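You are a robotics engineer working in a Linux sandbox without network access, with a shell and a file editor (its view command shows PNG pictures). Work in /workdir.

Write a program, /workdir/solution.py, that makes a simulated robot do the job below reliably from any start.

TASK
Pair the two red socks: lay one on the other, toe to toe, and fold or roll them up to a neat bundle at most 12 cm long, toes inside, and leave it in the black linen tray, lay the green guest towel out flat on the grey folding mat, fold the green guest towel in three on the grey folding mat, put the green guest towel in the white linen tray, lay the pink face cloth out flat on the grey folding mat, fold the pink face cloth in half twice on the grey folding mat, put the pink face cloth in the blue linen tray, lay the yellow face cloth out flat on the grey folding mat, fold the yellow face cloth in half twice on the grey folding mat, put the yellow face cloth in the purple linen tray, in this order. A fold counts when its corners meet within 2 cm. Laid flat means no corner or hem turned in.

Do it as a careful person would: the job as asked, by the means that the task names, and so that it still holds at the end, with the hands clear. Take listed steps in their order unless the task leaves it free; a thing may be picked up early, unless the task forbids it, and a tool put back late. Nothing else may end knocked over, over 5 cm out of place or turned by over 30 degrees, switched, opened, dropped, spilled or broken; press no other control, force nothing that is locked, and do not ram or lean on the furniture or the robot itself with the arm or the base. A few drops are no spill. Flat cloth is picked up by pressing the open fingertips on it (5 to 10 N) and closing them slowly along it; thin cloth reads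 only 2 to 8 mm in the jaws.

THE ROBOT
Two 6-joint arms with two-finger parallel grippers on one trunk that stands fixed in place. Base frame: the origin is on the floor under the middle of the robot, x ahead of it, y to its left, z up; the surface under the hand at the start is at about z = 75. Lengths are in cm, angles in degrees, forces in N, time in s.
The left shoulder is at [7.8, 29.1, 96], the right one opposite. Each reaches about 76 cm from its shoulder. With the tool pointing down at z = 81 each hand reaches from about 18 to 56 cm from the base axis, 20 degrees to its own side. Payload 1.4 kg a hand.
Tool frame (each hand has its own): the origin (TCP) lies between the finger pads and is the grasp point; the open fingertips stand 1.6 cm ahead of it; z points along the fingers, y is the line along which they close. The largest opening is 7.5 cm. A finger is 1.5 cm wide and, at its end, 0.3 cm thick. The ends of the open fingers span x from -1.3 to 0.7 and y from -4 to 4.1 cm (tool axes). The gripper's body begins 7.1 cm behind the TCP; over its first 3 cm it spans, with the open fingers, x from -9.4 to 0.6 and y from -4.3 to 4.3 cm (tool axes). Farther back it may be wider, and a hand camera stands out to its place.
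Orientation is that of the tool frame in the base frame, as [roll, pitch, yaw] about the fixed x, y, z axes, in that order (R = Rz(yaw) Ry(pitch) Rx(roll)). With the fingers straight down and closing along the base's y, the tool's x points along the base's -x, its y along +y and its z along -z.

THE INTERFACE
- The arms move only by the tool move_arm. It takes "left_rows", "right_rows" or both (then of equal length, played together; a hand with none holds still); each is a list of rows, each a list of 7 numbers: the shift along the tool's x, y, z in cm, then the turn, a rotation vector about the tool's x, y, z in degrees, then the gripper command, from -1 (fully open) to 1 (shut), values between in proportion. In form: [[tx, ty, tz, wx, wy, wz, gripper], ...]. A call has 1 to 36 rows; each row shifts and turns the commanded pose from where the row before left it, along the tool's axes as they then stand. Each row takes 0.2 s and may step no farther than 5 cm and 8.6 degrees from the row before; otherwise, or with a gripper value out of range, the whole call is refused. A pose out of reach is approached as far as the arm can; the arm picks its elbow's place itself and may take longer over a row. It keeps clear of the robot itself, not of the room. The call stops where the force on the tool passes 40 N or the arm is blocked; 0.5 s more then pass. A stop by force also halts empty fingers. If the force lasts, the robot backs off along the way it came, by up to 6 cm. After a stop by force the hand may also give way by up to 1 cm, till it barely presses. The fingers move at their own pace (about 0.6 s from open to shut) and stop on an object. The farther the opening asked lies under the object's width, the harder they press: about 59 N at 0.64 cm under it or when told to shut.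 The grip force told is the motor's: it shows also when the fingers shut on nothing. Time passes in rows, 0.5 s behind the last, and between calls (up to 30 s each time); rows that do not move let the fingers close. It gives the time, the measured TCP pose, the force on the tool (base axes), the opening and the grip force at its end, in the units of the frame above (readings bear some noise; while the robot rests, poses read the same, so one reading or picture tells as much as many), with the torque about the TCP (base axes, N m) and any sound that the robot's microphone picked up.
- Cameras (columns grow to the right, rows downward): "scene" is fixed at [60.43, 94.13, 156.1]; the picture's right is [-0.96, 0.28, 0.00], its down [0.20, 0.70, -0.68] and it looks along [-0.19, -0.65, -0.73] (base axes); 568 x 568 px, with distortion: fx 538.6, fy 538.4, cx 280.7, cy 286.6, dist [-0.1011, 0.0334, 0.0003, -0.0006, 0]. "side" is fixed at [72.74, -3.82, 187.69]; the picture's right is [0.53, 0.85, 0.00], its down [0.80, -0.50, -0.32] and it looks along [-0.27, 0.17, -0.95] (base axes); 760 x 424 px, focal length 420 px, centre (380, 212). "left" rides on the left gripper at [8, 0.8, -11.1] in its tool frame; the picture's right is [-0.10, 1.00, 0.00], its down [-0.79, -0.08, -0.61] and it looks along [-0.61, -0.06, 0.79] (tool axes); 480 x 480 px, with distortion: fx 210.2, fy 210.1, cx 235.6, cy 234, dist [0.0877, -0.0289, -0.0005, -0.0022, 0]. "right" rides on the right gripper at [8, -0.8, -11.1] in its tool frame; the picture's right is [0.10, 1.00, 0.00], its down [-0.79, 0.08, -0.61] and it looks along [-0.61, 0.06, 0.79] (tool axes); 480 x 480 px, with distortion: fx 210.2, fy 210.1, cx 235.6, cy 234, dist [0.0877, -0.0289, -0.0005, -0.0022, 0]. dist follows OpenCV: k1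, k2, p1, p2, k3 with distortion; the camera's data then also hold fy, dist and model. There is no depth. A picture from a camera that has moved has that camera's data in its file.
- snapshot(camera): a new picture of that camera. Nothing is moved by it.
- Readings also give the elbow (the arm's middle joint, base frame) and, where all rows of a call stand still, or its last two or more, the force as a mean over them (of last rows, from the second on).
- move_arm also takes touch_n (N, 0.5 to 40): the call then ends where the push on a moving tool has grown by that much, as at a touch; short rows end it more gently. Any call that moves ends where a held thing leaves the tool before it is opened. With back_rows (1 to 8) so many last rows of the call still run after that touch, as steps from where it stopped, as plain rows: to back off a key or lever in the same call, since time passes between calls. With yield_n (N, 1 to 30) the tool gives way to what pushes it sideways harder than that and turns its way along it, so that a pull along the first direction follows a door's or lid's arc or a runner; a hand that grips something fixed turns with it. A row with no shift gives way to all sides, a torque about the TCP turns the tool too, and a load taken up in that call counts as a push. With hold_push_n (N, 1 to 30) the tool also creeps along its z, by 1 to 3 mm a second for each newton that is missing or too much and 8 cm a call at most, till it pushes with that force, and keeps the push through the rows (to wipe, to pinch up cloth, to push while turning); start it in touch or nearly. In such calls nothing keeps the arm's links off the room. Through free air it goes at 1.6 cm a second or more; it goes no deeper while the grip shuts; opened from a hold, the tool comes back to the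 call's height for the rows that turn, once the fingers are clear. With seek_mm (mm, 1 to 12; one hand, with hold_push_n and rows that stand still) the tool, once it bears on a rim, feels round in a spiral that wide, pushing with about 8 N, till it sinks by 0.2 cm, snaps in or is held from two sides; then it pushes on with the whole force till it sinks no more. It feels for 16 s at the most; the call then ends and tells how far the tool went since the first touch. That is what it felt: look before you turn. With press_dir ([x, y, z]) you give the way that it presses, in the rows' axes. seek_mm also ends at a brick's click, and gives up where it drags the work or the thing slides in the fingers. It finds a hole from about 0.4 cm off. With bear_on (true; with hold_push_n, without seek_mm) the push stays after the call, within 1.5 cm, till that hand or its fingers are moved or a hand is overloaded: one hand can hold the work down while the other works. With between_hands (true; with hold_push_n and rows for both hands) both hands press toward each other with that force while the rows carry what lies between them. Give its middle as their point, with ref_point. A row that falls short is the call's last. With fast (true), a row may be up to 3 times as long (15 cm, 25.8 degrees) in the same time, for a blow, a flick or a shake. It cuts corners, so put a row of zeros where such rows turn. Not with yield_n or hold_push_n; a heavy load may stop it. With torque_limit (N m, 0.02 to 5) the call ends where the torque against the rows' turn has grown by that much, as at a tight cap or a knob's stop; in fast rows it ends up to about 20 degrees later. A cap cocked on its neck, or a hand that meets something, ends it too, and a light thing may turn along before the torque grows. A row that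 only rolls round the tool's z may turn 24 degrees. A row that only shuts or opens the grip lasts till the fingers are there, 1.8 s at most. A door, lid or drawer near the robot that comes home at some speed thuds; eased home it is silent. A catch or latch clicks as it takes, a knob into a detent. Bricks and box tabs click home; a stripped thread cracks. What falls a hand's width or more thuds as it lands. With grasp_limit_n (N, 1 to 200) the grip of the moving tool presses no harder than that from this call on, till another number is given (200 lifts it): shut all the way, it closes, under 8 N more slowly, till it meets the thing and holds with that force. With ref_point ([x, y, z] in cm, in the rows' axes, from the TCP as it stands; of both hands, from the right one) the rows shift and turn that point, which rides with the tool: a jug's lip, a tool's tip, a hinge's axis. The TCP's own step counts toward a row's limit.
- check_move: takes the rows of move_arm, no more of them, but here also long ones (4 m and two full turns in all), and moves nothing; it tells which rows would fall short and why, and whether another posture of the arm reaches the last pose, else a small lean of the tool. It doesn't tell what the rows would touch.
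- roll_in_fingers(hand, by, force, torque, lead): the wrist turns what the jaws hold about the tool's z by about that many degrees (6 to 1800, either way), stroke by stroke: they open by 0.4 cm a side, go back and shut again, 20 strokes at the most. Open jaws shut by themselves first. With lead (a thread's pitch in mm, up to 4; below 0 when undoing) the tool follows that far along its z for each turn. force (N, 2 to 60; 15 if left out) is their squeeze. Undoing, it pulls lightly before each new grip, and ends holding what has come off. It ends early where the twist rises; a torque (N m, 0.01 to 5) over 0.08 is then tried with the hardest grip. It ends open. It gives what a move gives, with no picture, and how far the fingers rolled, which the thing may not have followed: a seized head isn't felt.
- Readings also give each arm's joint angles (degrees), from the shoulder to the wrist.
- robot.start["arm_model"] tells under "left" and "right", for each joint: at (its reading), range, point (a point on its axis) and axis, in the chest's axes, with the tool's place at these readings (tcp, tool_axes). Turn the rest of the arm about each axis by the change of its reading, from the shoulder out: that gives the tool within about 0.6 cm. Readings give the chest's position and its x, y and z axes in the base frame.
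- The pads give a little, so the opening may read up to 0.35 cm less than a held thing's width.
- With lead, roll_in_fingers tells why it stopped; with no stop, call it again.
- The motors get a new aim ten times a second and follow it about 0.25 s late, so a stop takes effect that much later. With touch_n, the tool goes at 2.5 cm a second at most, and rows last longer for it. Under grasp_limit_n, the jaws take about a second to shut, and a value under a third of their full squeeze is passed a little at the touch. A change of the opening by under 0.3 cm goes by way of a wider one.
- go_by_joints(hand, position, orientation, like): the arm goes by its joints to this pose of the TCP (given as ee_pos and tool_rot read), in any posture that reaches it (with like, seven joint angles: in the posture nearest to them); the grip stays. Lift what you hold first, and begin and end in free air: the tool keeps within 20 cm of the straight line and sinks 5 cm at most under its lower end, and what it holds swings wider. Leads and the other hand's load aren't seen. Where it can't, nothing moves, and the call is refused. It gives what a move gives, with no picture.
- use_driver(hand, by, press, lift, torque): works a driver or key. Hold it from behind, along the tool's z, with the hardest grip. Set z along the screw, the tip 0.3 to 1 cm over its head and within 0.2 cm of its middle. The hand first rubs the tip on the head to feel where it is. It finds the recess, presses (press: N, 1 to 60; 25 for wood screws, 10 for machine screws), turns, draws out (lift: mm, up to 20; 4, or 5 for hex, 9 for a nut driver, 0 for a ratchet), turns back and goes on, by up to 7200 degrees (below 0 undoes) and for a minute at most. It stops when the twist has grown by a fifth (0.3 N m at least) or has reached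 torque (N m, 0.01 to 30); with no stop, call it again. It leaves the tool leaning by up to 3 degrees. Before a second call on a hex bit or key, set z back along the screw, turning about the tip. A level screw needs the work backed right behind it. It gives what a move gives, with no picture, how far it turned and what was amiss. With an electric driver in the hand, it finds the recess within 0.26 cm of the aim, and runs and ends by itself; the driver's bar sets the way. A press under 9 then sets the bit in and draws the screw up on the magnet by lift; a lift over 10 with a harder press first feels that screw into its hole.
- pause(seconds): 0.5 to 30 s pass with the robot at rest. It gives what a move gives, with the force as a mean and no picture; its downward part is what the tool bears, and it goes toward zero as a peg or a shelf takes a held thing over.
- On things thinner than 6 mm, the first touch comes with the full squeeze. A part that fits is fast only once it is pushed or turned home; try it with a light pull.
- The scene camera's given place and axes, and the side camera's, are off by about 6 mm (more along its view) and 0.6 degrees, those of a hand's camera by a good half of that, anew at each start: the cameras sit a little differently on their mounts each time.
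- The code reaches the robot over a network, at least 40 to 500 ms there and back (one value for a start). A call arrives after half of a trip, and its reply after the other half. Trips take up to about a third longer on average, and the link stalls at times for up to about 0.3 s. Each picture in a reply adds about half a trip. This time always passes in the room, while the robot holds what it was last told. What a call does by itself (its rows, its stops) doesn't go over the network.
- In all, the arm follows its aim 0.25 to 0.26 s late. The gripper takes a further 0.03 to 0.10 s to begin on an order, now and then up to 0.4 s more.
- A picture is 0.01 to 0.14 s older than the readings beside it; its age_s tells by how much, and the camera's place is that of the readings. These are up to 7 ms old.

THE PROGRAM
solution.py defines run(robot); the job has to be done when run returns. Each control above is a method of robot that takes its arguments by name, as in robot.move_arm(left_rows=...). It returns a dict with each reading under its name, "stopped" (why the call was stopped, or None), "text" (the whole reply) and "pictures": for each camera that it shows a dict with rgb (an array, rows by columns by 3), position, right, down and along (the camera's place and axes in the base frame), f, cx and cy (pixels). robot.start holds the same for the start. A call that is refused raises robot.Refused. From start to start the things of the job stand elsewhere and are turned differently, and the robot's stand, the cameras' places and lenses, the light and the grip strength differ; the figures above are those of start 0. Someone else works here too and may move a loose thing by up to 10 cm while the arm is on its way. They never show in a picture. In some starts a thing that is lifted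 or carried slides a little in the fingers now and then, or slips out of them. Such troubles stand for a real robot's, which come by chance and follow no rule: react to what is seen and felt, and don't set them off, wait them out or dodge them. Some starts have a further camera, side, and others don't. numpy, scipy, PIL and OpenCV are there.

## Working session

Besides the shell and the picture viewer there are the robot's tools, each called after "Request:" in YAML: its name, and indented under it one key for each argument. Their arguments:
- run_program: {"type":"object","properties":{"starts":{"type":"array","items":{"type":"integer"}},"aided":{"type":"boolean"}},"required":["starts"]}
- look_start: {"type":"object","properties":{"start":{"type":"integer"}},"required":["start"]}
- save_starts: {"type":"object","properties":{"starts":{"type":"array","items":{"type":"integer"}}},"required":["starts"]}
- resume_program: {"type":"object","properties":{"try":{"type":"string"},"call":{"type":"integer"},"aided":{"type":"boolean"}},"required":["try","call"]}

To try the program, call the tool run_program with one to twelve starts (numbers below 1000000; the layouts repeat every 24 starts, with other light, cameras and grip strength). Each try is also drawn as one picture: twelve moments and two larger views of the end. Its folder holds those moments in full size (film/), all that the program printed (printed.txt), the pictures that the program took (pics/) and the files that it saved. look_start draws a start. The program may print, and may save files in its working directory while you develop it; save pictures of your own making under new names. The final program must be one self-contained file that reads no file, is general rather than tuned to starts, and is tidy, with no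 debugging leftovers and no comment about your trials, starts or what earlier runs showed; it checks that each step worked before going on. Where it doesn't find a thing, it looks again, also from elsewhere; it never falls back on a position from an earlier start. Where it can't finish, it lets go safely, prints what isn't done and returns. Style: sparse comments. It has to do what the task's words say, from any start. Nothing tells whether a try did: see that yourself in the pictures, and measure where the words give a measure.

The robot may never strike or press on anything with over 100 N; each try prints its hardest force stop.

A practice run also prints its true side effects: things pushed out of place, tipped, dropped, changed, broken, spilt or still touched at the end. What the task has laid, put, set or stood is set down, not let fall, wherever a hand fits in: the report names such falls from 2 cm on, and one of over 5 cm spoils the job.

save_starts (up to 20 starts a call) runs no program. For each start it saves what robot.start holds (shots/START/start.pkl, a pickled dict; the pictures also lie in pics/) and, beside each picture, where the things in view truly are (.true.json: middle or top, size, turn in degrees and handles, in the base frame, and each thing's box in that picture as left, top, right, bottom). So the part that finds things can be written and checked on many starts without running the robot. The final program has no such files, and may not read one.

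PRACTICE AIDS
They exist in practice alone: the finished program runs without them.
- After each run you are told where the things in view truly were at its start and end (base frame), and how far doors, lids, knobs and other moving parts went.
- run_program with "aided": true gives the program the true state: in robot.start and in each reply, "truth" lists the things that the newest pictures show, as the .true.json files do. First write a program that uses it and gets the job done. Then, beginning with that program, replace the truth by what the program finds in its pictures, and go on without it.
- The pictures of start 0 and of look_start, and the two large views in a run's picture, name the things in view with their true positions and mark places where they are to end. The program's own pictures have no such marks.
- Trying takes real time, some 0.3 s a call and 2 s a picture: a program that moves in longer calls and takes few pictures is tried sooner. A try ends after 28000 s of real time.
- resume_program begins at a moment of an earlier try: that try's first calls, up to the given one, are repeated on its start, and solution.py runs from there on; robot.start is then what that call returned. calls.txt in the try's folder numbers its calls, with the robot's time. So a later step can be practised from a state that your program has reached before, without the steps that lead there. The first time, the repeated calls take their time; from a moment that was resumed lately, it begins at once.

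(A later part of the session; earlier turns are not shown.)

```bash
cd /workdir; cat src/d_rig.py src/e_see.py
```

```text
# ---------------------------------------------------------------- motion

CRUISE_Z = 85.0
BLOCKED = 10.0  # plans that cost this much can't be carried out

# tilts (about x and y) and spins (about z) by which a carrying hand may depart from the axes wished for
OFFSETS = np.array(sorted(((x, y, spin) for x in range(-72, 73, 8) for y in range(-72, 73, 8) if math.hypot(x, y) < 73
                           for spin in (0, 15, -15, 30, -30, 50, -50, 75, -75)), key=norm), float)
OFFSET_TURNS = (Rotation.from_rotvec(OFFSETS * [1, 1, 0], degrees=True)
                * Rotation.from_rotvec(OFFSETS * [0, 0, 1], degrees=True)).as_matrix()


def between(a, b, t):
    return a[0] + t * (b[0] - a[0]), a[1] @ rot(t * rotvec(a[1].T @ b[1]))


def other(hand):
    return HANDS[1 - HANDS.index(hand)]


def jaws(opening):
    return 1 - 2 * min(opening, 7.5) / 7.5


def tip_pose(tip, R):
    return tip - TIP * R[..., 2], R


def parked(hand):
    yaw = 55 * SIDE[hand]
    return at(arm_base(hand) + 22 * toward(yaw), 97), tool_frame(yaw)


class Rig:
    """Moves the hands and takes pictures, all in true poses."""

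    def __init__(self, robot):
        self.robot, self.now, self.world = robot, robot.start, World()
        self.command = {h: self.reading(h) for h in HANDS}
        self.grip = {h: jaws(self.gap(h)) for h in HANDS}

    def reading(self, hand):
        R = Rotation.from_euler("xyz", self.now[hand + "_tool_rot"], degrees=True).as_matrix()
        return np.array(self.now[hand + "_ee_pos"], float), R

    def pose(self, hand):
        return self.world.true_pose(hand, self.reading(hand))

    def tip(self, hand):
        p, R = self.pose(hand)
        return p + TIP * R[:, 2]

    def aim(self, hand):
        return self.world.true_pose(hand, self.command[hand])

    def gap(self, hand):
        return self.now[hand + "_finger_gap"]

    def force(self, hand):
        return np.array(self.now.get(hand + "_mean force", self.now[hand + "_contact_force"]), float)

    def mask_arms(self, view):
        for h in HANDS:
            p, R = self.reading(h)
            if h == view.name:
                view.free[310:, 60:440] = 0
                for s in (-1, 1):
                    y = self.gap(h) / 2
                    finger = [(1.3, y - 0.5, 1.9), (1.3, y + 0.9, 1.9), (1.0, y + 2.9, -5.5), (1.0, y - 0.5, -7),
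                              (-5, y - 0.6, -7), (-1.5, y - 0.6, 1.6)]
                    uv = view.project(p + (np.array(finger) * [1, s, 1]) @ R.T)
                    cv2.fillConvexPoly(view.free, cv2.convexHull(uv[uv[:, 0] > -1e3].astype(np.int32)), 0.0)
                continue
            pts = forward(h, inverse(h, *self.pose(h)))[2]
            for uv, depth, r in zip(view.project(pts), (pts - view.pos) @ view.R[:, 2], OUTER_RADII + 0.7):
                if depth > r and uv[0] > -1e3:
                    cv2.circle(view.free, (int(uv[0]), int(uv[1])), int(view.K[0, 0] * r / depth) + 2, 0.0, -1)
        return view

    def view_of(self, name, pic, **options):
        view = self.mask_arms(View(name, pic))
        return self.world.place(view, self.reading(name) if name in HANDS else None, **options)

    def look(self, name, **options):
        return self.view_of(name, self.robot.snapshot(camera=name)["pictures"][name], **options)

    # planning

    def room(self, hand, p, R):
        """For many poses: the room left to joint limits, robot and table, and the arm's balls."""
        q = self.world.read_joints(hand, p, R)
        pts = forward(hand, q)[2]
        slack = np.minimum(q - LIMITS[:, 0], LIMITS[:, 1] - q).min(1)
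        height = (p[:, 2:] + R[:, 2] @ HAND_BALLS[:, :3].T - HAND_BALLS[:, 5]).min(1)
        return np.min([slack / 4, body_gap(hand, pts) - 1.2, height], 0), pts

    def choose(self, wishes, rise=0.0):
        """wishes: hand -> (fingertip, axes to choose from, their costs). Returns the cost and each hand's choice."""
        ranked = []
        for h, (tip, Rs, cost) in wishes.items():
            room, pts = self.room(h, *tip_pose(tip, Rs))
            if rise:
                room = np.minimum(room, self.room(h, *tip_pose(tip + rise * UP, Rs))[0])
            cost = cost + (room < 0) * (BLOCKED - 5 * room) + 0.3 * np.clip(1.5 - room, 0, 1.5)
            order = np.argsort(cost)[:120]
            ranked.append((order, cost[order], pts[order]))
        if len(ranked) == 1:
            return ranked[0][1][0], {h: ranked[0][0][0] for h in wishes}
        (ia, ca, a), (ib, cb, b) = ranked
        if arm_gaps(a[:1], b[:1]) > 3.5:
            return ca[0] + cb[0], dict(zip(wishes, (ia[0], ib[0])))
        gap = arm_gaps(a, b)
        total = ca[:, None] + cb + 0.6 * np.maximum(3.5 - gap, 0) + (gap < 1.2) * BLOCKED
        i, j = np.unravel_index(total.argmin(), total.shape)
        return total[i, j], dict(zip(wishes, (ia[i], ib[j])))

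    def route(self, paths):
        """paths: hand -> list of (fingertip, axes wished for). Returns the worst cost and poses within reach."""
        poses, last, worst = {h: [] for h in paths}, {}, 0.0
        for stops in zip(*paths.values()):
            for count in (60, len(OFFSETS)):
                offsets, wishes = OFFSETS[:count], {}
                for h, (tip, R) in zip(paths, stops):
                    cost = ((offsets / [40, 40, 45]) ** 2 + ((offsets - last.get(h, offsets)) / 40) ** 2).sum(1)
                    wishes[h] = (tip, OFFSET_TURNS[:count] @ R, cost)
                cost, chosen = self.choose(wishes)
                if cost < 0.5:
                    break
            worst = max(worst, cost)
            for h, i in chosen.items():
                last[h] = 0.7 * OFFSETS[i]
                poses[h].append(tip_pose(wishes[h][0], wishes[h][1][i]))
        return worst, poses

    def swing(self, starts, goals):
        """Poses along the joints' straight way, kept high in between, and the least room on it."""
        t, poses, pts, room = np.linspace(0, 1, 13)[:, None], {}, [], 9.0
        for h in HANDS:
            a, b = starts[h], goals.get(h, starts[h])
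            q = (1 - t) * inverse(h, *a) + t * inverse(h, *b)
            q[1:-1] = np.clip(q[1:-1], *LIMITS.T)
            p, R, _ = forward(h, q)
            ramps = [end[0][2] + 1.5 * np.linalg.norm(p[:, :2] - end[0][:2], axis=1) for end in (a, b)]
            p[:, 2] = np.maximum(p[:, 2], np.minimum(np.minimum(*ramps), CRUISE_Z + TIP))
            left, balls = self.room(h, p, R)
            pts.append(balls)
            if h in goals:
                poses[h], room = list(zip(p, R))[1:], min(room, left[1:-1].min() - min(left[0], left[-1], 0) + 0.4)
        gap = np.diag(arm_gaps(*pts))
        return poses, min(room, gap[1:-1].min() - min(gap[0], gap[-1], 4.0) + 0.5)

    # moving

    def play(self, tracks, onward=0, **options):
        """tracks: hand -> list of (position, axes, grip), one a row. Returns why it ended early, or None.
        Up to `onward` times it goes on past a row that falls short or the loss of what a hand held."""
        count, first = max(len(t) for t in tracks.values()), 0
        while first < count:
            rows = {}
            for h, track in tracks.items():
                p, R = self.command[h]
                rows[h + "_rows"] = []
                for i in range(first, min(first + 36, count)):
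                    *pose, g = track[min(i, len(track) - 1)]
                    p2, R2, _ = forward(h, self.world.read_joints(h, *pose))
                    shift, turn = R.T @ (p2 - p), rotvec(R.T @ R2)
                    share = 1 / max(1.0, norm(shift) / 4.95, norm(turn) / 8.5)
                    shift, turn = shift * share * (norm(shift) > 0.02), turn * share * (norm(turn) > 0.05)
                    rows[h + "_rows"].append([float(v) for v in (*shift, *turn, g)])
                    p, R = p + R @ shift, R @ rot(turn)
                self.command[h], self.grip[h] = (p, R), g
            self.now = self.robot.move_arm(**rows, **options)
            why = self.now["stopped"] or next((s for s in self.now["text"].split("\n") if "out of reach" in s), None)
            if not why:
                first += 36
                continue
            for h in tracks:
                self.command[h] = self.reading(h)
            row = re.search(r"row (\d+)", why)
            if not (onward and row and ("out of reach" in why or "left the tool" in why)):
                return why
            first, onward = first + max(1, int(row.group(1))), onward - 1
        return None

    def go(self, poses, step, grip=None, ease=False, **options):
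        """Straight through each hand's list of poses, at `step` cm a row at most; the hands pass theirs together."""
        ways = {h: [self.aim(h)] + p for h, p in poses.items()}
        legs = np.max([[max(norm(b[0] - a[0]) / step, norm(rotvec(a[1].T @ b[1])) / 7.8,
                            np.abs(wrap(inverse(h, *b) - inverse(h, *a)))[:3].max() / 8, 1e-3)
                        for a, b in zip(way, way[1:])] for h, way in ways.items()], 0)
        clock = np.r_[0, np.cumsum(legs)]
        marks = np.linspace(0, clock[-1], math.ceil(clock[-1]) + 1)[1:]
        if ease:
            marks = np.r_[marks[:-1], clock[-1] - marks[0] * vec(0.35, 0, 0)]
        stops = np.interp(marks, clock, np.arange(len(clock)) * (1 - 1e-9))
        return self.play({h: [(*between(way[int(s)], way[int(s) + 1], s % 1), self.grip[h] if grip is None else grip)
                              for s in stops] for h, way in ways.items()}, **options)

    def carry(self, paths, step=3.5, **options):
        """paths: hand -> list of (fingertip, axes wished for)."""
        why = self.go(self.route(paths)[1], step, onward=4, **options)
        if why and "as much as was asked" not in why:
            raise Upset(why)

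    def travel(self, goals):
        """Takes empty hands to their goals; a hand without one stands aside."""
        here, aside = {h: self.aim(h) for h in HANDS}, {h: parked(h) for h in HANDS}
        goals = {**aside, **goals}
        plans = [[goals]] + [[{h: goals[h]}, goals] for h in HANDS] + [[{h: aside[h]}, goals] for h in HANDS]
        best = (-1e9, None)
        for plan in plans + [[aside, goals]] + [[{h: aside[h]}, aside, {h: goals[h]}, goals] for h in HANDS]:
            state, legs = dict(here), []
            for leg in plan:
                leg = {h: g for h, g in leg.items() if norm(g[0] - state[h][0]) + norm(g[1] - state[h][1]) > 0.05
                       and not (g is aside[h] and norm(g[0] - state[h][0]) < 3)}
                if leg:
                    legs.append(self.swing(state, leg))
                    state.update(leg)
            room = min((leg[1] for leg in legs), default=0.0)
            if room > best[0]:
                best = (room, legs)
            if room >= 0:
                break
        for poses, _ in best[1]:
            why = self.go(poses, 4.4, OPEN, ease=True, onward=3)
            if why:
                return why
        return None
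# ---------------------------------------------------------------- shapes

CLOTH_Z = 75.7
STEP = 0.25  # spacing of an outline's points


def cross(a, b):
    return a[..., 0] * b[..., 1] - a[..., 1] * b[..., 0]


def line_through(pts):
    mid = pts.mean(0)
    along = np.linalg.svd(pts - mid, full_matrices=False)[2][0]
    return mid, along * (1 if along @ (pts[-1] - pts[0]) >= 0 else -1)


def meeting(a, b):
    return a[0] + a[1] * cross(b[0] - a[0], b[1]) / (cross(a[1], b[1]) + 1e-9)


def likeness(ch, colour):
    """1 at the colour, -1 at any other; cloth says nothing about the mat or tray under it."""
    own = TINT_TABLE[TINT_NAMES.index("grey" if colour in GREYS else colour)]
    ways = [own - t for t in TINT_TABLE if (t != own).any()]
    like = np.clip(np.min([1 + (ch[..., :2] - own) @ w * (2 / (w @ w)) for w in ways], 0), -1, 1)
    if colour in GREYS:
        like = np.minimum(like, np.interp(ch[..., 2], *GREYS[colour]))
    if colour in CLOTH_COLOURS:
        return like
    return like * ~np.isin(nearest_tint(ch)[0], [TINT_NAMES.index(name) for name in CLOTH_COLOURS])


class Patch:
    """A square of the table from above: over 0 where it has the colour, under 0 where not, 0 where unseen."""

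    def __init__(self, views, colour, centre, half, z=CLOTH_Z, cell=0.2):
        self.origin, self.cell, self.views, self.colour, self.z = centre - half, cell, views, colour, z
        grid = raised(self.origin + cell * np.indices((round(2 * half / cell) + 1,) * 2).transpose(1, 2, 0), z)
        total, shade, weight = np.zeros((3,) + grid.shape[:2])
        for view in views:
            uv = view.project(grid)
            ch = sample(view.ch, uv)
            w = (sample(view.free, uv) > 0.99) * (view.K[0, 0] * (view.pos[2] - z) / ((grid - view.pos) ** 2).sum(-1)) ** 6
            total, shade, weight = total + w * likeness(ch, colour), shade + w * ch[..., 2], weight + w
        self.seen = weight > 0
        self.value, self.shade = ((a / np.maximum(weight, 1e-12)).astype(np.float32) for a in (total, shade))

    def at(self, pts, layer=None):
        return sample(self.value if layer is None else layer, ((pts - self.origin) / self.cell)[..., ::-1])

    def outlines(self, least=12.0):
        """The pieces of that colour, largest first."""
        disc = cv2.getStructuringElement(cv2.MORPH_ELLIPSE, (3, 3))
        mask = cv2.morphologyEx((cv2.GaussianBlur(self.value, (0, 0), 0.6) > 0.02).astype(np.uint8), cv2.MORPH_OPEN, disc)
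        labels, count = ndimage.label(mask)
        sizes = np.bincount(labels.ravel())[1:] * self.cell ** 2
        return [Outline(self, ndimage.binary_fill_holes(labels == k + 1)) for k in np.argsort(-sizes) if sizes[k] > least]

    def fit_rectangle(self, size, yaws, middle=0.15):
        """Score up to 1, centre and yaw of the rectangle whose border parts the colour best from the rest."""
        n, best = math.ceil((math.hypot(*size) / 2 + 2) / self.cell), (-2.0,)
        grid = self.cell * (np.indices((2 * n + 1,) * 2).transpose(1, 2, 0) - n)
        for yaw in yaws:
            out = (np.abs(grid @ rot([0, 0, yaw])[:2, :2]) - np.divide(size, 2)).max(-1)
            kernel = np.interp(out, (-2.5, -1.5, -0.2, 0.2, 1.2, 2.0), (middle, 1, 1, -1, -1, 0)).astype(np.float32)
            score = cv2.filter2D(self.value, -1, kernel / np.abs(kernel).sum(), borderType=cv2.BORDER_CONSTANT)
            place = self.origin + self.cell * np.array(np.unravel_index(score.argmax(), score.shape))
            best = max(best, (float(score.max()), place, yaw), key=lambda b: b[0])
        return best

    def shift_to(self, close, point, radius=4.5, reach=3.0):
        """How far what lies around `point` has moved in a closer look, and how much is then left unexplained."""
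        around = np.mgrid[-radius:radius + 0.1:0.3, -radius:radius + 0.1:0.3].reshape(2, -1).T
        around = around[np.linalg.norm(around, axis=1) < radius] + point
        shifts = np.mgrid[-reach:reach + 0.01:0.15, -reach:reach + 0.01:0.15].reshape(2, -1).T
        now, before = np.clip(2 * close.at(around), -1, 1), np.clip(2 * self.at(around - shifts[:, None]), -1, 1)
        off = (np.abs(now) * (now - before) ** 2).sum(1) / (4 * np.abs(now).sum() + 1e-6)
        k = (off + 0.006 * (shifts ** 2).sum(1)).argmin()
        return shifts[k], off[k]


class Corner:
    """A point where an outline turns sharply outward."""

    def __init__(self, outline, i):
        P = np.roll(outline.pts, -i, 0)
        lines = [line_through(side) for side in (P[-3:-13:-1], P[3:13])]
        apex = meeting(*lines)
        self.point = P[0] + (apex - P[0]) * min(1.0, 0.3 / (norm(apex - P[0]) + 1e-6))
        self.out = heading(lines[1][1]) + (heading(lines[0][1]) - heading(lines[1][1])) % 360 / 2 + 180
        self.angle = (heading(P[-6] - P[0]) - heading(P[6] - P[0])) % 360
        self.run = min(STEP * int(np.argmax(np.r_[np.abs(cross(way[3:60] - mid, along)) > 0.5, True]))
                       for way, (mid, along) in zip((P[::-1], P), lines))
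        near = outline.cells[np.linalg.norm(outline.cells - self.point, axis=1) < 3.5]
        near = near[outline.distance(near) > 0.4]
        self.ripple = float(outline.patch.at(near, outline.patch.shade).std()) if len(near) > 6 else 0.3

    def chance(self, expected):
        """Of being one of the cloth's own corners: those are sharp, smooth, straight-sided and where they were left."""
        off = min((norm(self.point - p) for p in expected), default=99.0)
        odds = (3.06 * math.exp(-(off / 3) ** 2) - 1.75 * np.clip(self.angle - 92, 0, 70) / 20
                - 0.87 * math.log(self.ripple + 0.02) + 1.06 * math.log(self.run + 1) - 1.7)
        return 1 / (1 + math.exp(-odds))


class Outline:
    """The border of a piece, counter-clockwise."""

    def __init__(self, patch, mask):
        self.patch, self.cells = patch, patch.origin + patch.cell * np.argwhere(mask)
        self.area, self.centre = len(self.cells) * patch.cell ** 2, self.cells.mean(0)
        hidden = np.pad(~patch.seen, 1, constant_values=True)
        self.hidden = patch.origin + patch.cell * np.argwhere(mask & ndimage.binary_dilation(hidden, iterations=2)[1:-1, 1:-1])
        ring = max(cv2.findContours(mask.astype(np.uint8), cv2.RETR_EXTERNAL, cv2.CHAIN_APPROX_NONE)[0], key=len)
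        ring = ndimage.gaussian_filter1d(patch.origin + patch.cell * ring[:, 0, ::-1], 1.0, axis=0, mode="wrap")
        ring = ring[::1 if cross(ring, np.roll(ring, -1, 0)).sum() > 0 else -1]
        ring = np.r_[ring, ring[:1]]
        run = np.r_[0, np.cumsum(np.linalg.norm(np.diff(ring, axis=0), axis=1))]
        marks = np.linspace(0, run[-1], max(48, round(run[-1] / STEP)), endpoint=False)
        self.pts = np.stack([np.interp(marks, run, ring[:, k]) for k in range(2)], 1)

    def corners(self):
        P, turn = self.pts, 0
        for k in (4, 9):
            a, b = P - np.roll(P, k, 0), np.roll(P, -k, 0) - P
            turn = turn + np.degrees(np.arctan2(cross(a, b), (a * b).sum(1))) / 2
        peaks = np.flatnonzero((turn == ndimage.maximum_filter1d(turn, 13, mode="wrap")) & (turn > 30))
        return [Corner(self, i) for i in peaks]

    def distance(self, pts):
        return np.linalg.norm(np.asarray(pts)[..., None, :] - self.pts, axis=-1).min(-1)

    def length(self):
        return max(cv2.minAreaRect(self.pts.astype(np.float32))[1])

    def quad(self):
        """The four straight sides that fit best, as corners counter-clockwise."""
        (x, y), size, yaw = cv2.minAreaRect(self.pts.astype(np.float32))
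        corners = rectangle(vec(x, y), yaw, size)
        for reach in (2.0, 0.7):
            lines = []
            for a, b in zip(corners, np.roll(corners, -1, 0)):
                along, rel = unit(b - a), self.pts - a
                t = rel @ along / (norm(b - a) + 1e-6)
                near = (t > 0.08) & (t < 0.92) & (np.abs(cross(along, rel)) < reach)
                line = line_through(self.pts[near][np.argsort(t[near])]) if near.sum() > 0.4 * norm(b - a) / STEP > 2 else None
                lines.append(line or (a, along))
            corners = np.array([meeting(lines[k - 1], lines[k]) for k in range(4)])
        return corners

    def misfit(self, corners):
        """How far the outline strays from a polygon."""
        return float(self.distance(np.linspace(corners, np.roll(corners, -1, 0), 25, endpoint=False)).max())


def sides(corners):
    return np.linalg.norm(np.roll(corners, -1, 0) - corners, axis=1)


def outward(corners):
    """The outward normal of each side."""
    return (np.roll(corners, -1, 0) - corners)[:, ::-1] * [1, -1] / sides(corners)[:, None]


def side_facing(corners, way):
    return int((outward(corners) @ way).argmax())


def off_square(corners, size):
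    """How far a quad's sides and diagonals are from those of a rectangle of that size."""
    lengths = min(np.abs(np.roll(sides(corners), k) - np.tile(size, 2)).max() for k in (0, 1))
    return max(lengths, abs(norm(corners[0] - corners[2]) - norm(corners[1] - corners[3])) / 2)


class Sock:
    """A flat sock: the middles of toe, bend and cuff, and the ways that foot and leg point."""

    def __init__(self, outline):
        self.outline, P, cells = outline, outline.pts, outline.cells
        span = np.linalg.norm(P[:, None] - P, axis=-1)
        i, j = np.unravel_index(span.argmax(), span.shape)
        chord, mid = unit(P[j] - P[i]), (P[i] + P[j]) / 2

        def beyond(point, way):
            t = (cells - point) @ way
            return cells[t > min(2.8, np.quantile(t, 0.8))]

        limbs = [beyond(mid, s * chord) for s in (1, -1)]
        for _ in range(2):
            lines = [line_through(limb) for limb in limbs]
            lines = [(m, way * np.sign(way @ (m - mid))) for m, way in lines]
            self.bend = meeting(*lines) if abs(cross(lines[0][1], lines[1][1])) > 0.25 else outline.centre
            limbs = [beyond(self.bend, way) for _, way in lines]
        ends = []
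        for limb, (m, way) in zip(limbs, lines):
            t = (limb - m) @ way
            last = limb[t > t.max() - 3].mean(0)
            ends.append(((t > t.max() - 1.3).sum(), last + way * (t.max() - (last - m) @ way), way))
        (_, self.toe, self.foot), (_, self.cuff, self.leg) = sorted(ends, key=lambda e: e[0])
        self.length = norm(self.toe - self.bend) + norm(self.cuff - self.bend)


class Tray:
    def __init__(self, colour, size):
        self.colour, self.size, self.centre, self.yaw = colour, size, None, 0.0

    def locate(self, views, centre, half):
        """Score, centre and yaw; only the tray's footprint has its colour at the heights of both rim and table."""
        rim, foot = (Patch(views, self.colour, centre, half, z, 0.5 if half > 40 else 0.25) for z in (RIM_Z, TABLE_Z + 0.3))
        rim.value = np.minimum(rim.value, foot.value)
        rim.value[:max(0, round((PLATE[0] - rim.origin[0]) / rim.cell))] = 0
        yaw = rim.fit_rectangle(self.size, range(-90, 90, 6) if self.size[0] != self.size[1] else range(-45, 45, 6))[2]
        return rim.fit_rectangle(self.size, yaw + np.arange(-4, 5.0))

    def update(self, views, least=0.3):
        """Looks for the tray around its last place; False if it isn't seen there."""
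        score, *place = self.locate(views, self.centre, max(self.size) / 2 + 13)
        if score > least:
            self.centre, self.yaw = place
        return score > least

    def corners(self, grow=0.0):
        return rectangle(self.centre, self.yaw, np.add(self.size, 2 * grow))

    def beyond(self, pts):
        """How far points lie outside the rim; below 0 inside."""
        return (np.abs((pts - self.centre) @ rot([0, 0, self.yaw])[:2, :2]) - np.divide(self.size, 2)).max(-1)
```

```bash
cd /workdir; cat src/f_hands.py
```

```text
# ---------------------------------------------------------------- handling cloth

HOVER = 4.0
EMPTY_GAP = 0.09
FINGER_EDGES = np.array([(0.7, 0.3, 0), (-1.3, 0.3, 0), (0.7, 1.1, -2.7), (-2.6, 1.1, -2.7)])  # at its tip and at a rim's height
TRAY_SIZES = {"black": (16.0, 16.0), "white": (30.0, 17.2), "blue": (15.8, 15.8), "purple": (15.8, 15.8)}


def spaced(points, step=7.0):
    """The polyline after its first point, with no leg longer than `step`."""
    return [p for a, b in zip(points, points[1:]) for p in np.linspace(a, b, math.ceil(norm(b - a) / step + 1e-6) + 1)[1:]]


def cheapest(plans):
    return min(plans, key=lambda plan: plan[0])


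class Spot:
    """Where to pinch: one finger lands on `point`, on so many layers, the other `opening` farther toward the heading
    `out`, which may be missed by `give` degrees. The cloth there is to go to `ends`, turned by `turn`, and flipped if
    `over`. The outer finger dips by `dip` degrees, to get under the cloth's edge."""

    def __init__(self, point, out, give, opening, layers=1, dip=4.0, ends=None, turn=0.0, over=False):
        self.point, self.out, self.give, self.opening, self.dip = point, out, give, opening, dip
        self.layers = layers  #DEV
        self.ends, self.turn, self.over = point if ends is None else ends, turn, over
        self.gap, self.drop = opening / math.cos(math.radians(dip)), opening / 2 * math.tan(math.radians(dip))
        self.height = max(self.drop, 0.45 * layers - 0.1 - self.drop)

    def spin(self, out):
        """How far a hand that closed along `out` has to turn."""
        return self.turn - (out - self.out) * (2 if self.over else 1)

    def choices(self, hand, crowding):
        """Fingertip places, axes, costs and closing headings."""
        off, side, lean = (a.ravel() for a in np.meshgrid(
            np.linspace(-self.give, self.give, 2 * math.ceil(self.give / 12) + 1), (90, -90),
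            (0, 7, -7, 14, -14, 21, -21, 27, 32, 37, 41)))
        out = self.out + off
        yaw, ways = out + side, np.c_[np.cos(np.radians(out)), np.sin(np.radians(out))]
        tips, Rs = raised(self.point + ways * self.opening / 2, MAT_Z + self.height), tipped(-ways, self.dip) @ tool_frame(yaw, lean)
        fingers = np.concatenate([(FINGER_EDGES + (0, self.gap / 2, 0)) * (1, s, 1) for s in (1, -1)])
        twist = wrap(yaw - heading(self.point - arm_base(hand)))
        later = twist + self.spin(out) + heading(self.point - arm_base(hand)) - heading(self.ends - arm_base(hand))
        cost = (0.5 * (off / max(self.give, 12)) ** 2 + (lean / 35) ** 2 + (twist / 200) ** 2
                + (np.maximum(np.abs(later) - 95, 0) / 40) ** 2 + crowding((tips[:, None] + fingers @ Rs.swapaxes(1, 2))[..., :2]))
        return tips, Rs, cost, out


class Grip:
    """How a hand takes hold of a spot."""

    def __init__(self, spot, tip, axes, out):
        self.spot, self.tip, self.axes, self.out = spot, tip, axes, out
        self.ends, self.yaw = spot.ends, heading(-perp(axes[:2, 1]))

    def turned(self, share):
        """Upright axes after that share of the turn that the spot asks for."""
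        return tool_frame(self.yaw + share * self.spot.spin(self.out))


class Hands(Rig):
    """Looks at cloth and trays, pinches cloth and lets it go."""

    def __init__(self, robot):
        super().__init__(robot)
        self.trays = {colour: Tray(colour, size) for colour, size in TRAY_SIZES.items()}
        self.looks, self.other_cloth, self.missed, self.doubts = {h: 0 for h in HANDS}, [], [], 0

    def on_mat(self, x, y):
        return self.world.x[:2] + toward(self.world.x[2]) * x + toward(self.world.x[2] + 90) * y

    def overhang(self, pts):
        rel = (pts - self.world.x[:2]) @ rot([0, 0, self.world.x[2]])[:2, :2]
        return (np.abs(rel) - np.array(MAT_SIZE) / 2).max(-1)

    def found_trays(self):
        return [tray for tray in self.trays.values() if tray.centre is not None]

    def tray_room(self, pts):
        return np.min([np.full(pts.shape[:-1], 99.0)] + [tray.beyond(pts) for tray in self.found_trays()], 0)

    def crowding(self, fingers):
        """The cost of putting fingers down, for many sets of points on them."""
        room = self.tray_room(fingers)
        cost = BLOCKED * ((room.min(1) < 0.6) & (room.max(1) > -1.1))
        for patch in self.other_cloth:
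            cost = cost + 8.0 * (patch.at(fingers, cv2.dilate(patch.value, np.ones((5, 5)))) > 0.3).any(1)
        return cost

    # looking

    def get_bearings(self):
        """Finds the mat, which the cameras are set by, and the trays."""
        pictures = self.robot.start["pictures"]
        if self.world.find_mat([self.mask_arms(View("scene", pictures["scene"]))]) < 0.25:
            self.travel({})
            pictures = {name: self.robot.snapshot(camera=name)["pictures"][name] for name in ("scene",) + HANDS}
            if self.world.find_mat([self.mask_arms(View(*item)) for item in pictures.items()]) < 0.12:
                raise Failed("can't find the grey folding mat")
        views = [self.view_of(name, pictures[name], tips=name in HANDS) for name in ("scene",) + HANDS]
        for tray in self.trays.values():
            self.spot_tray(tray, views[:1])

    def viewpoint(self, pts):
        """The hand and pose that show these places best."""
        yaw, lean, z = (a.ravel() for a in np.meshgrid(np.arange(-150, 151, 15.0), (0, 6, 12, 19, 27, 36), (104, 101, 97)))
        Rs, ahead = tool_frame(yaw, lean), np.c_[np.cos(np.radians(yaw)), np.sin(np.radians(yaw))]
        camera = Rs @ vec(8, 0, -11.1 - TIP)
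        near, far = ((z - TIP + camera[:, 2] - MAT_Z) * np.tan(np.radians(lean + a)) for a in (-7, 28))
        across = ahead[:, ::-1] * [-1, 1]
        u, v = ahead @ pts.T, across @ pts.T
        place = (ahead * (u.max(1) + u.min(1) - near - far)[:, None] + across * (v.max(1) + v.min(1))[:, None]) / 2
        tips = np.c_[place - camera[:, :2], z - TIP]
        cost = 0.25 * np.maximum(np.ptp(u, axis=1) - (far - near), 0) + (lean / 20) ** 2 + (104 - z) / 20
        options = []
        for h in HANDS:
            turn = np.degrees(np.arccos(np.clip(((Rs * self.aim(h)[1]).sum((1, 2)) - 1) / 2, -1, 1)))
            effort = turn / 300 + np.linalg.norm(tips - self.aim(h)[0], axis=1) / 120
            total, chosen = self.choose({h: (tips, Rs, cost + effort)})
            options.append((total, h, tip_pose(tips[chosen[h]], Rs[chosen[h]])))
        return min(options, key=lambda o: o[0])[1:]

    def view_over(self, pts):
        hand, pose = self.viewpoint(pts)
        self.travel({hand: pose})
        self.looks[hand] += 1
        return self.look(hand, tips=self.looks[hand] < 3 and self.gap(hand) > 7.3)

    def sweep(self):
        """Ever more views of the table: the fixed camera's, then those of the hands from above."""
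        views = [self.look("scene")]
        yield views
        for shift in ((0, 0), (26, 18), (26, -18), (0, -34), (0, 42), (30, 40)):
            views.append(self.view_over(rectangle(self.on_mat(*shift), 0, (26, 36))))
            yield views

    def spot_tray(self, tray, views):
        score, *place = tray.locate(views, self.on_mat(12, 25), 42)
        if score > 0.2:
            tray.centre, tray.yaw = place
        return score > 0.2

    def find_tray(self, colour):
        tray, views = self.trays[colour], self.sweep()
        while True:
            for _ in range(2 * (tray.centre is not None)):
                before, view = tray.centre, self.view_over(tray.corners(3))
                seen = tray.update([view])
                self.robot.keep("tray", [view]); self.robot.say("tray", colour, seen, tray.centre, tray.yaw, self.robot.tray_error(tray))  #DEV
                if not seen:
                    break
                if norm(tray.centre - before) < 5:
                    return tray
            if not any(self.spot_tray(tray, more) for more in views):
                raise Failed(f"can't find the {colour} linen tray")

    def search(self, colour):
        """Pieces of that colour anywhere on the table."""
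        middle = self.on_mat(8, 8)
        for views in self.sweep():
            found = [o for o in Patch(views, colour, middle, 58, CLOTH_Z + 1, 0.5).outlines(20)
                     if 12 < o.centre[0] < 82 and o.centre[1] < middle[1] + 52]
            if found:
                return found
        raise Failed(f"can't find anything {colour}")

    def survey(self, colour, around=None, z=CLOTH_Z):
        """Whole outlines of the pieces of that colour, looked for first around the given places."""
        for attempt in range(3):
            if around is None or attempt:
                found = self.search(colour)
                around = np.concatenate([o.pts for o in found if o.area > 0.3 * found[0].area])
            views, centre, focus = [], (around.max(0) + around.min(0)) / 2, around
            for _ in range(3):
                views.append(self.view_over(focus))
                found = Patch(views, colour, centre, 40, z).outlines()
                found = [o for o in found if o.area > 0.25 * found[0].area and o.distance(around).min() < 20]
                hidden = [o.hidden for o in found if len(o.hidden) > 3]
                if not hidden:
                    break
                focus = np.concatenate([h + d for h in hidden for d in rectangle(vec(0, 0), 0, (10, 10))])
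            if found:
                self.other_cloth = [Patch(views, c, centre, 40, CLOTH_Z, 0.5) for c in CLOTH_COLOURS if c != colour]
                for tray in self.found_trays():
                    if tray.beyond(found[0].pts).min() < 8:
                        tray.update(views, 0.4)
                self.robot.keep(colour, views, found)  #DEV
                return found
        raise Failed(f"can't get a look at anything {colour}")

    # pinching

    def misses(self, point):
        return sum(norm(point - p) < 4.5 for p in self.missed)

    def plan_pinch(self, spots):
        """The cost, and each hand's grip."""
        choices = {h: spot.choices(h, self.crowding) for h, spot in spots.items()}
        cost, chosen = self.choose({h: c[:3] for h, c in choices.items()}, rise=HOVER)
        return cost, {h: Grip(spots[h], choices[h][0][i], choices[h][1][i], choices[h][3][i]) for h, i in chosen.items()}

    def reach_down(self, outline, grips, hover):
        """Sets the open fingers down after a close look at each spot. False if the cloth has moved or they are stopped."""
        if self.travel({h: tip_pose(g.tip + hover * UP, g.axes) for h, g in grips.items()}):
            self.missed += [g.spot.point for g in grips.values()]
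            return False
        downs, patch = {}, outline.patch
        for h, g in grips.items():
            close = Patch([self.look(h, own=False)], patch.colour, g.tip[:2], 8, patch.z)
            shift, off = patch.shift_to(close, g.tip[:2])
            self.robot.keep("close", close.views); self.robot.say("close", h, shift, off, "yaw/lean", g.yaw, math.degrees(math.acos(min(1, -g.axes[2, 2]))))  #DEV
            if off > 0.15 or norm(shift) > 2.7:
                shift, self.doubts = 0 * shift, self.doubts + 1
                if self.doubts < 3:
                    return False
            self.command[h], g.ends = self.reading(h), g.spot.ends + shift * g.spot.over
            downs[h] = [(*tip_pose(g.tip + at(shift, hover * t), g.axes), jaws(g.spot.gap)) for t in (0.75, 0.47, 0.2, 0)]
        self.doubts = 0
        if self.play(downs):
            self.missed += [g.spot.point for g in grips.values()]
            self.let_go(grips)
            return False
        self.robot.say("down", *[x for h in grips for x in (self.tip(h), self.force(h))])  #DEV
        return True

    def bear_down(self, tracks, push, **options):
        """Plays tracks that press on the cloth, and notes where that has left the hands."""
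        why = self.play(tracks, onward=2, hold_push_n=push, **options)
        for h in tracks:
            p = self.reading(h)[0]
            self.command[h] = at((p + self.command[h][0]) / 2, p[2] - 0.4), self.command[h][1]
        return why

    def pinch(self, outline, grips, hover=HOVER):
        """Takes the grips; the outer finger sweeps the edge up against the inner one. False, with open hands, if missed."""
        if not self.reach_down(outline, grips, hover):
            return False
        tracks, shares = {}, np.r_[0, 0, 0, 0, np.linspace(0.2, 1, 5), 1, 1, 1]
        for h, g in grips.items():
            (p, R), grip = self.aim(h), self.grip[h]
            anchor = self.robot.vary("anchor", 0.0, 0.6, 1.0, 1.3) if g.spot.dip > 6 else self.robot.vary("anchor1", 0.0, 0.8) * (g.spot.dip > 0)
            sweep = at(-toward(g.out) * anchor * g.spot.opening / 2, -g.spot.drop)
            tracks[h] = [(p + sweep * a, R, grip + (SHUT - grip) * b) for a, b in zip(shares[1:], shares)]
        why = self.bear_down(tracks, self.robot.vary("push", 4.0, 7.0), grasp_limit_n=self.robot.vary("squeeze", 8.0, 14.0))
        for h, g in grips.items():
            g.tip = self.tip(h)
        self.robot.pinched(grips)  #DEV
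        if not why and self.holding(grips):
            self.missed = []
            return True
        self.missed += [g.spot.point for h, g in grips.items() if why or not self.holding([h])]
        self.let_go(grips)
        return False

    def stroke(self, outline, point, shift, layers, push, across=None, opening=2.0):
        """Presses both fingertips on the top layer and slides it by `shift`."""
        across = perp(unit(shift)) if across is None else across
        spot = Spot(point - across * opening / 2, heading(across), 24, opening, layers, 0.0)
        cost, grips = cheapest([self.plan_pinch({h: spot}) for h in HANDS])
        if cost < BLOCKED and self.reach_down(outline, grips, HOVER + 1):
            steps = np.r_[0, 0, np.linspace(0, 1, 2 + math.ceil(norm(shift) / 0.4)), 1]
            self.bear_down({h: [(self.aim(h)[0] + at(shift, 0) * t, self.aim(h)[1], self.grip[h]) for t in steps] for h in grips}, push)
            self.robot.say("stroked", *[x for h in grips for x in (self.tip(h), self.force(h))])  #DEV
            self.let_go(grips, 0.0)

    def holding(self, hands):
        return all(self.grip[h] > 0.9 and self.gap(h) > EMPTY_GAP for h in hands)

    def let_go(self, hands, opening=3.0, away=None, rise=5.0):
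        """Opens the fingers, draws each hand `away` level with the cloth, and lifts it."""
        paths, grips = {}, {}
        for h in hands:
            (p, R), shift = self.aim(h), away[h] if away else vec(0, 0)
            paths[h] = [(p + TIP * R[:, 2] + at(shift * a, rise * b), R) for a, b in ((0.5, 0), (1, 0.06), (1, 0.3), (1, 0.65), (1, 1))]
            grips[h] = min(self.grip[h], jaws(opening + self.gap(h) * (self.grip[h] > 0.9)))
        ways = self.route(paths)[1]
        self.play({h: [(*pose, grips[h]) for pose in [self.aim(h)] * 2 + ways[h]] for h in hands}, onward=2)

    def stand_down(self):
        """Sets down whatever is still held and takes the hands out of the way."""
        for h in HANDS:
            if self.holding([h]):
                tip, place = self.tip(h), self.on_mat(0, 12 * SIDE[h])
                way = [tip, at(tip, max(tip[2], CRUISE_Z)), at(place, CRUISE_Z), at(place, MAT_Z + 3)]
                way = way if self.overhang(tip[:2]) > 0 else [tip, at(tip, MAT_Z + 3)]
                self.go(self.route({h: [(p, self.aim(h)[1]) for p in spaced(way)]})[1], 2.0, onward=4)
            if self.grip[h] > 0.9 or self.tip(h)[2] < CRUISE_Z - 5:
                self.let_go([h], 7.0)
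        self.travel({})
```

```bash
cd /workdir; cat src/g_cloth.py
```

```text
# ---------------------------------------------------------------- laying out

CORNER_BITE = 3.0  # from a corner's tip to the inner finger


class Linen:
    def __init__(self, colour, kind, size, tray):
        self.colour, self.name, self.size, self.tray = colour, f"{colour} {kind}", size, tray
        self.diagonal = math.hypot(*size)


class Spreader(Hands):
    """Opens crumpled cloth and lays it flat on the mat."""

    def corner_spot(self, corner, give, **more):
        bite = CORNER_BITE + 0.8 * self.misses(corner.point)
        return Spot(corner.point - bite * toward(corner.out), corner.out, give, bite + 0.6, **more)

    def pair_spots(self, left, right):
        """Spots for two corners, with the turn that brings each to point outward when the cloth is laid."""
        spots, turn = {}, wrap(self.world.x[2] + 90 - heading(left.point - right.point))
        for h, c in zip(HANDS, (left, right)):
            out = wrap(SIDE[h] * (c.out + turn) - 90) + 90
            twist = SIDE[h] * ((125 if out > 60 else -55) - out)
            spots[h] = self.corner_spot(c, 40, ends=self.on_mat(0, 12 * SIDE[h]), turn=turn + twist)
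        return spots

    def any_hold(self, outline, bound_for=None):
        """Grips for one hand wherever the piece can be reached."""
        inner = outline.cells[::max(1, len(outline.cells) // 40)]
        spots = [Spot(p, heading(p - outline.centre), 90, 4.5, 2, 0.0) for p in inner[outline.distance(inner) > 1.0]]
        hands = [h for h in HANDS if bound_for is None or norm(bound_for - arm_base(h)) < 62] or HANDS
        plans = [(*self.plan_pinch({h: s}), s.point) for s in spots for h in hands]
        cost, grips, _ = min(plans, key=lambda p: p[0] + 3 * self.misses(p[2]) - norm(p[2] - outline.centre) / 10,
                             default=(BLOCKED, None, None))
        if cost >= BLOCKED:
            raise Failed(f"can't reach the {outline.patch.colour} cloth")
        return grips

    def next_hold(self, linen, outline, expected, spent, pairs):
        """The grips, for one hand or two, that promise to open the cloth most; `spent` places were just held together."""
        (long, short), options = linen.size, []
        rated = [(c, c.chance(expected) * 0.5 ** self.misses(c.point)) for c in outline.corners()]
        self.robot.oracle(linen, rated, expected)  #DEV
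        for i, (a, chance) in enumerate(rated):
            worth = 0.12 * chance + 0.001 * norm(a.point - outline.centre) * 0.5 ** self.misses(a.point)
            options += [(worth, {h: self.corner_spot(a, 60)}) for h in HANDS]
            for b, its_chance in rated[:i * pairs]:
                d = norm(a.point - b.point)
                on_edge = outline.distance(np.linspace(a.point, b.point, 12)).max() < 2.5
                worth = 0.3 if d > long + 1.5 else 1.0 if d > long - 4 and on_edge else 0.45 if d > short + 1.5 else 0.35
                if long > short + 5 and d < short + 1.5:
                    worth = 0.05 if on_edge and d > short - 4 else 0.2
                if all(any(norm(c.point - p) < 4 for p in spent) for c in (a, b)):
                    worth *= 0.3
                if d > 12:
                    options += [(worth * chance * its_chance, self.pair_spots(*pair)) for pair in ((a, b), (b, a))]
        best = (0.003, None)
        for worth, spots in sorted(options, key=lambda o: -o[0]):
            if worth <= best[0]:
                break
            cost, grips = self.plan_pinch(spots)
            if len(spots) == 2:
                cost += (wrap(heading(spots["left"].point - spots["right"].point) - 90) / 70) ** 2
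            if cost < BLOCKED:
                best = max(best, (worth / (1 + 0.08 * cost + (cost / 5) ** 4), grips), key=lambda o: o[0])
        return best[1] or self.any_hold(outline)

    def drape(self, grips, length, lanes=(0, -3, 3), ways=range(0, 360, 15)):
        """Lets cloth hang from one hand and lays it on the mat, trailing. Returns where its two ends should be."""
        (hand, grip), = grips.items()
        best = (1e9,)
        for way, share, x, y in itertools.product(ways, (1.0, 0.85, 0.7), lanes, (-8, -4, 0, 4, 8)):
            half = toward(way) * share * (length - 2) / 2
            ends = self.on_mat(x, y) + np.array([-half, half])
            own = np.linalg.norm(ends - arm_base(hand), axis=1)
            both = np.linalg.norm(ends[np.argsort(-ends[:, 1])] - [arm_base(h) for h in HANDS], axis=1)
            beyond = np.r_[self.overhang(ends) + 1, own - 55, 24 - own, both - 52, 23 - ends[:, 0], 2 * (5 - self.tray_room(ends))]
            cost = (np.maximum(beyond, 0).sum() + 14 * (1 - share) + 3 * toward(way)[0] ** 2 + abs(x - lanes[0]) / 3
                    + norm(ends[0] - grip.tip[:2]) / 40)
            best = min(best, (cost, way, ends), key=lambda o: o[0])
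        _, way, (tail, head) = best
        facing = heading(head - arm_base(hand)) + wrap(way + 90 - heading(head - arm_base(hand)), 180)
        top = at(tail - 2 * toward(way), MAT_Z + length - 1)
        up = spaced([grip.tip, grip.tip + 5 * UP, at(grip.tip + 0.2 * (top - grip.tip), MAT_Z + 18), top])
        down = spaced([top, at(head - 2 * toward(way), MAT_Z + 2.5), at(head, MAT_Z + 1.2)])
        twist = wrap(facing - heading(head - arm_base(hand))) - wrap(grip.yaw - heading(grip.tip[:2] - arm_base(hand)))
        frames = [tool_frame(heading(p[:2] - arm_base(hand)) + wrap(grip.yaw - heading(grip.tip[:2] - arm_base(hand))) + t * twist)
                  for p, t in zip(up, np.linspace(0, 1, len(up)))]
        self.carry({hand: list(zip(up + down, frames + [tool_frame(facing)] * len(down)))}, 4.5)
        self.let_go(grips)
        return [head + 2 * toward(way), tail]

    def berth(self, span, depth):
        """Where on the mat to set down the middle between two hands that hold the near edge."""
        room = max(0.0, (MAT_SIZE[1] - span) / 2 - 3.7)
        x, y = (5.3 if span > 30 else 4.0) - depth / 2, np.clip(-self.world.x[1], -room, room)
        while y > -room - 1.7 and self.tray_room(self.on_mat(x, y + span / 2)) < 5.3:
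            y -= 0.25
        return at(self.on_mat(x, y), MAT_Z + 0.9)

    def abreast(self, grips, middles, spans, shares=1):
        """Paths for two hands, by the points between them, their distance and the share of the turn made."""
        angle = heading(grips["left"].tip - grips["right"].tip)
        turn, (spans, shares) = wrap(self.world.x[2] + 90 - angle), (np.broadcast_to(a, len(middles)) for a in (spans, shares))
        return {h: [(m + at(toward(angle + t * turn), 0) * s * SIDE[h] / 2, grips[h].turned(t))
                    for m, s, t in zip(middles, spans, shares)] for h in HANDS}

    def hoist(self, grips, top, span):
        """Lifts cloth with both hands till it hangs across the robot's front."""
        start = (grips["left"].tip + grips["right"].tip) / 2
        up = spaced([start, start + 4 * UP, at(start + 0.3 * (top - start), MAT_Z + 16), top], 6)
        self.carry(self.abreast(grips, up, span, np.linspace(0, 1, len(up))), 4.0)

    def spread(self, grips, width, depth):
        """Lifts cloth by two corners, draws it taut and lays it down trailing. Returns where those corners lie."""
        span, behind = norm(grips["left"].tip - grips["right"].tip) - 1.0, at(toward(self.world.x[2]), 0)
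        top = self.berth(max(span, width - 4), depth) + behind * (depth + 0.5) + UP * (depth - 0.5)
        self.hoist(grips, top, span)
        if self.holding(HANDS):
            self.carry(self.abreast(grips, [top] * 3, np.linspace(span, math.hypot(width, depth) - 2, 4)[1:]), 1.0, touch_n=5.0)
            span = norm(self.tip("left") - self.tip("right")) - 0.8
        self.robot.say("taut", span, self.gap("left"), self.gap("right"))  #DEV
        span = min(span, MAT_SIZE[1] - 6.5)
        end = self.berth(max(span, width - 4), depth)
        self.carry(self.abreast(grips, [top] + spaced([top, end + 3 * behind + 1.5 * UP, end], 6), span))
        held = [self.tip(h)[:2] + toward(self.world.x[2] + 125 * SIDE[h]) * 2 for h in HANDS if self.holding([h])]
        self.let_go(HANDS, 2.4, {h: toward(self.world.x[2] + 145 * SIDE[h]) * self.robot.vary("comb", 0.0, 2.6) for h in HANDS})
        return held

    def clear_mat(self):
        """Moves aside other linen that has strayed onto the mat. False if there is none."""
        for patch in self.other_cloth:
            for piece in patch.outlines(30):
                if (self.overhang(piece.cells) < -1).sum() * patch.cell ** 2 > 12:
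                    piece = self.survey(patch.colour, piece.pts)[0]
                    place = min((self.on_mat(*p) for p in ((0, -34), (27, -20), (27, 6))), key=lambda p: norm(p - piece.centre))
                    grips = self.any_hold(piece, place)
                    self.robot.say("clear", patch.colour, piece.centre, place)  #DEV
                    if self.pinch(piece, grips):
                        (h, grip), = grips.items()
                        way = spaced([grip.tip, grip.tip + 24 * UP, at(place, MAT_Z + 24), at(place, MAT_Z + 5)])
                        self.carry({h: [(p, grip.turned(0)) for p in way]})
                        self.let_go(grips)
                    return True
        return False

    def lies_flat(self, linen, outline, slack):
        quad = outline.quad()
        self.robot.note("flat", linen, outline)  #DEV
        return (outline.misfit(quad) < 0.98 + slack and off_square(quad, linen.size) < 1.5 + 2 * slack
                and self.overhang(quad).max() < 1.5)

    def lay_out(self, linen, afresh):
        """Brings the linen flat onto the mat, `afresh` even if it seems to lie so, and returns its outline."""
        expected, spent, two_handed, around = [], [], 0, self.world.mat(shrink=3) if afresh else None
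        for turn in range(30):
            outline = self.survey(linen.colour, around)[0]
            around = outline.pts
            if turn % 4 < 2 and self.overhang(outline.centre) < 0 and self.clear_mat():
                continue
            if not afresh and self.lies_flat(linen, outline, np.interp(turn, (6, 24), (0, 0.5))):
                return outline
            self.robot.fresh()  #DEV
            grips = self.next_hold(linen, outline, expected, spent, two_handed < 4 + 4 * (outline.area > 0.88 * np.prod(linen.size)))
            self.robot.say("hold", *[x for h, g in grips.items() for x in (h, g.spot.point, g.out, g.spot.turn)])  #DEV
            if self.pinch(outline, grips):
                two_handed, afresh, around = (two_handed + 1) * (len(grips) == 2), False, self.world.mat(shrink=3)
                expected = self.spread(grips, *linen.size) if two_handed else self.drape(grips, linen.diagonal)
                spent = expected if two_handed else []
        raise Failed(f"the {linen.name} won't lie flat")
```

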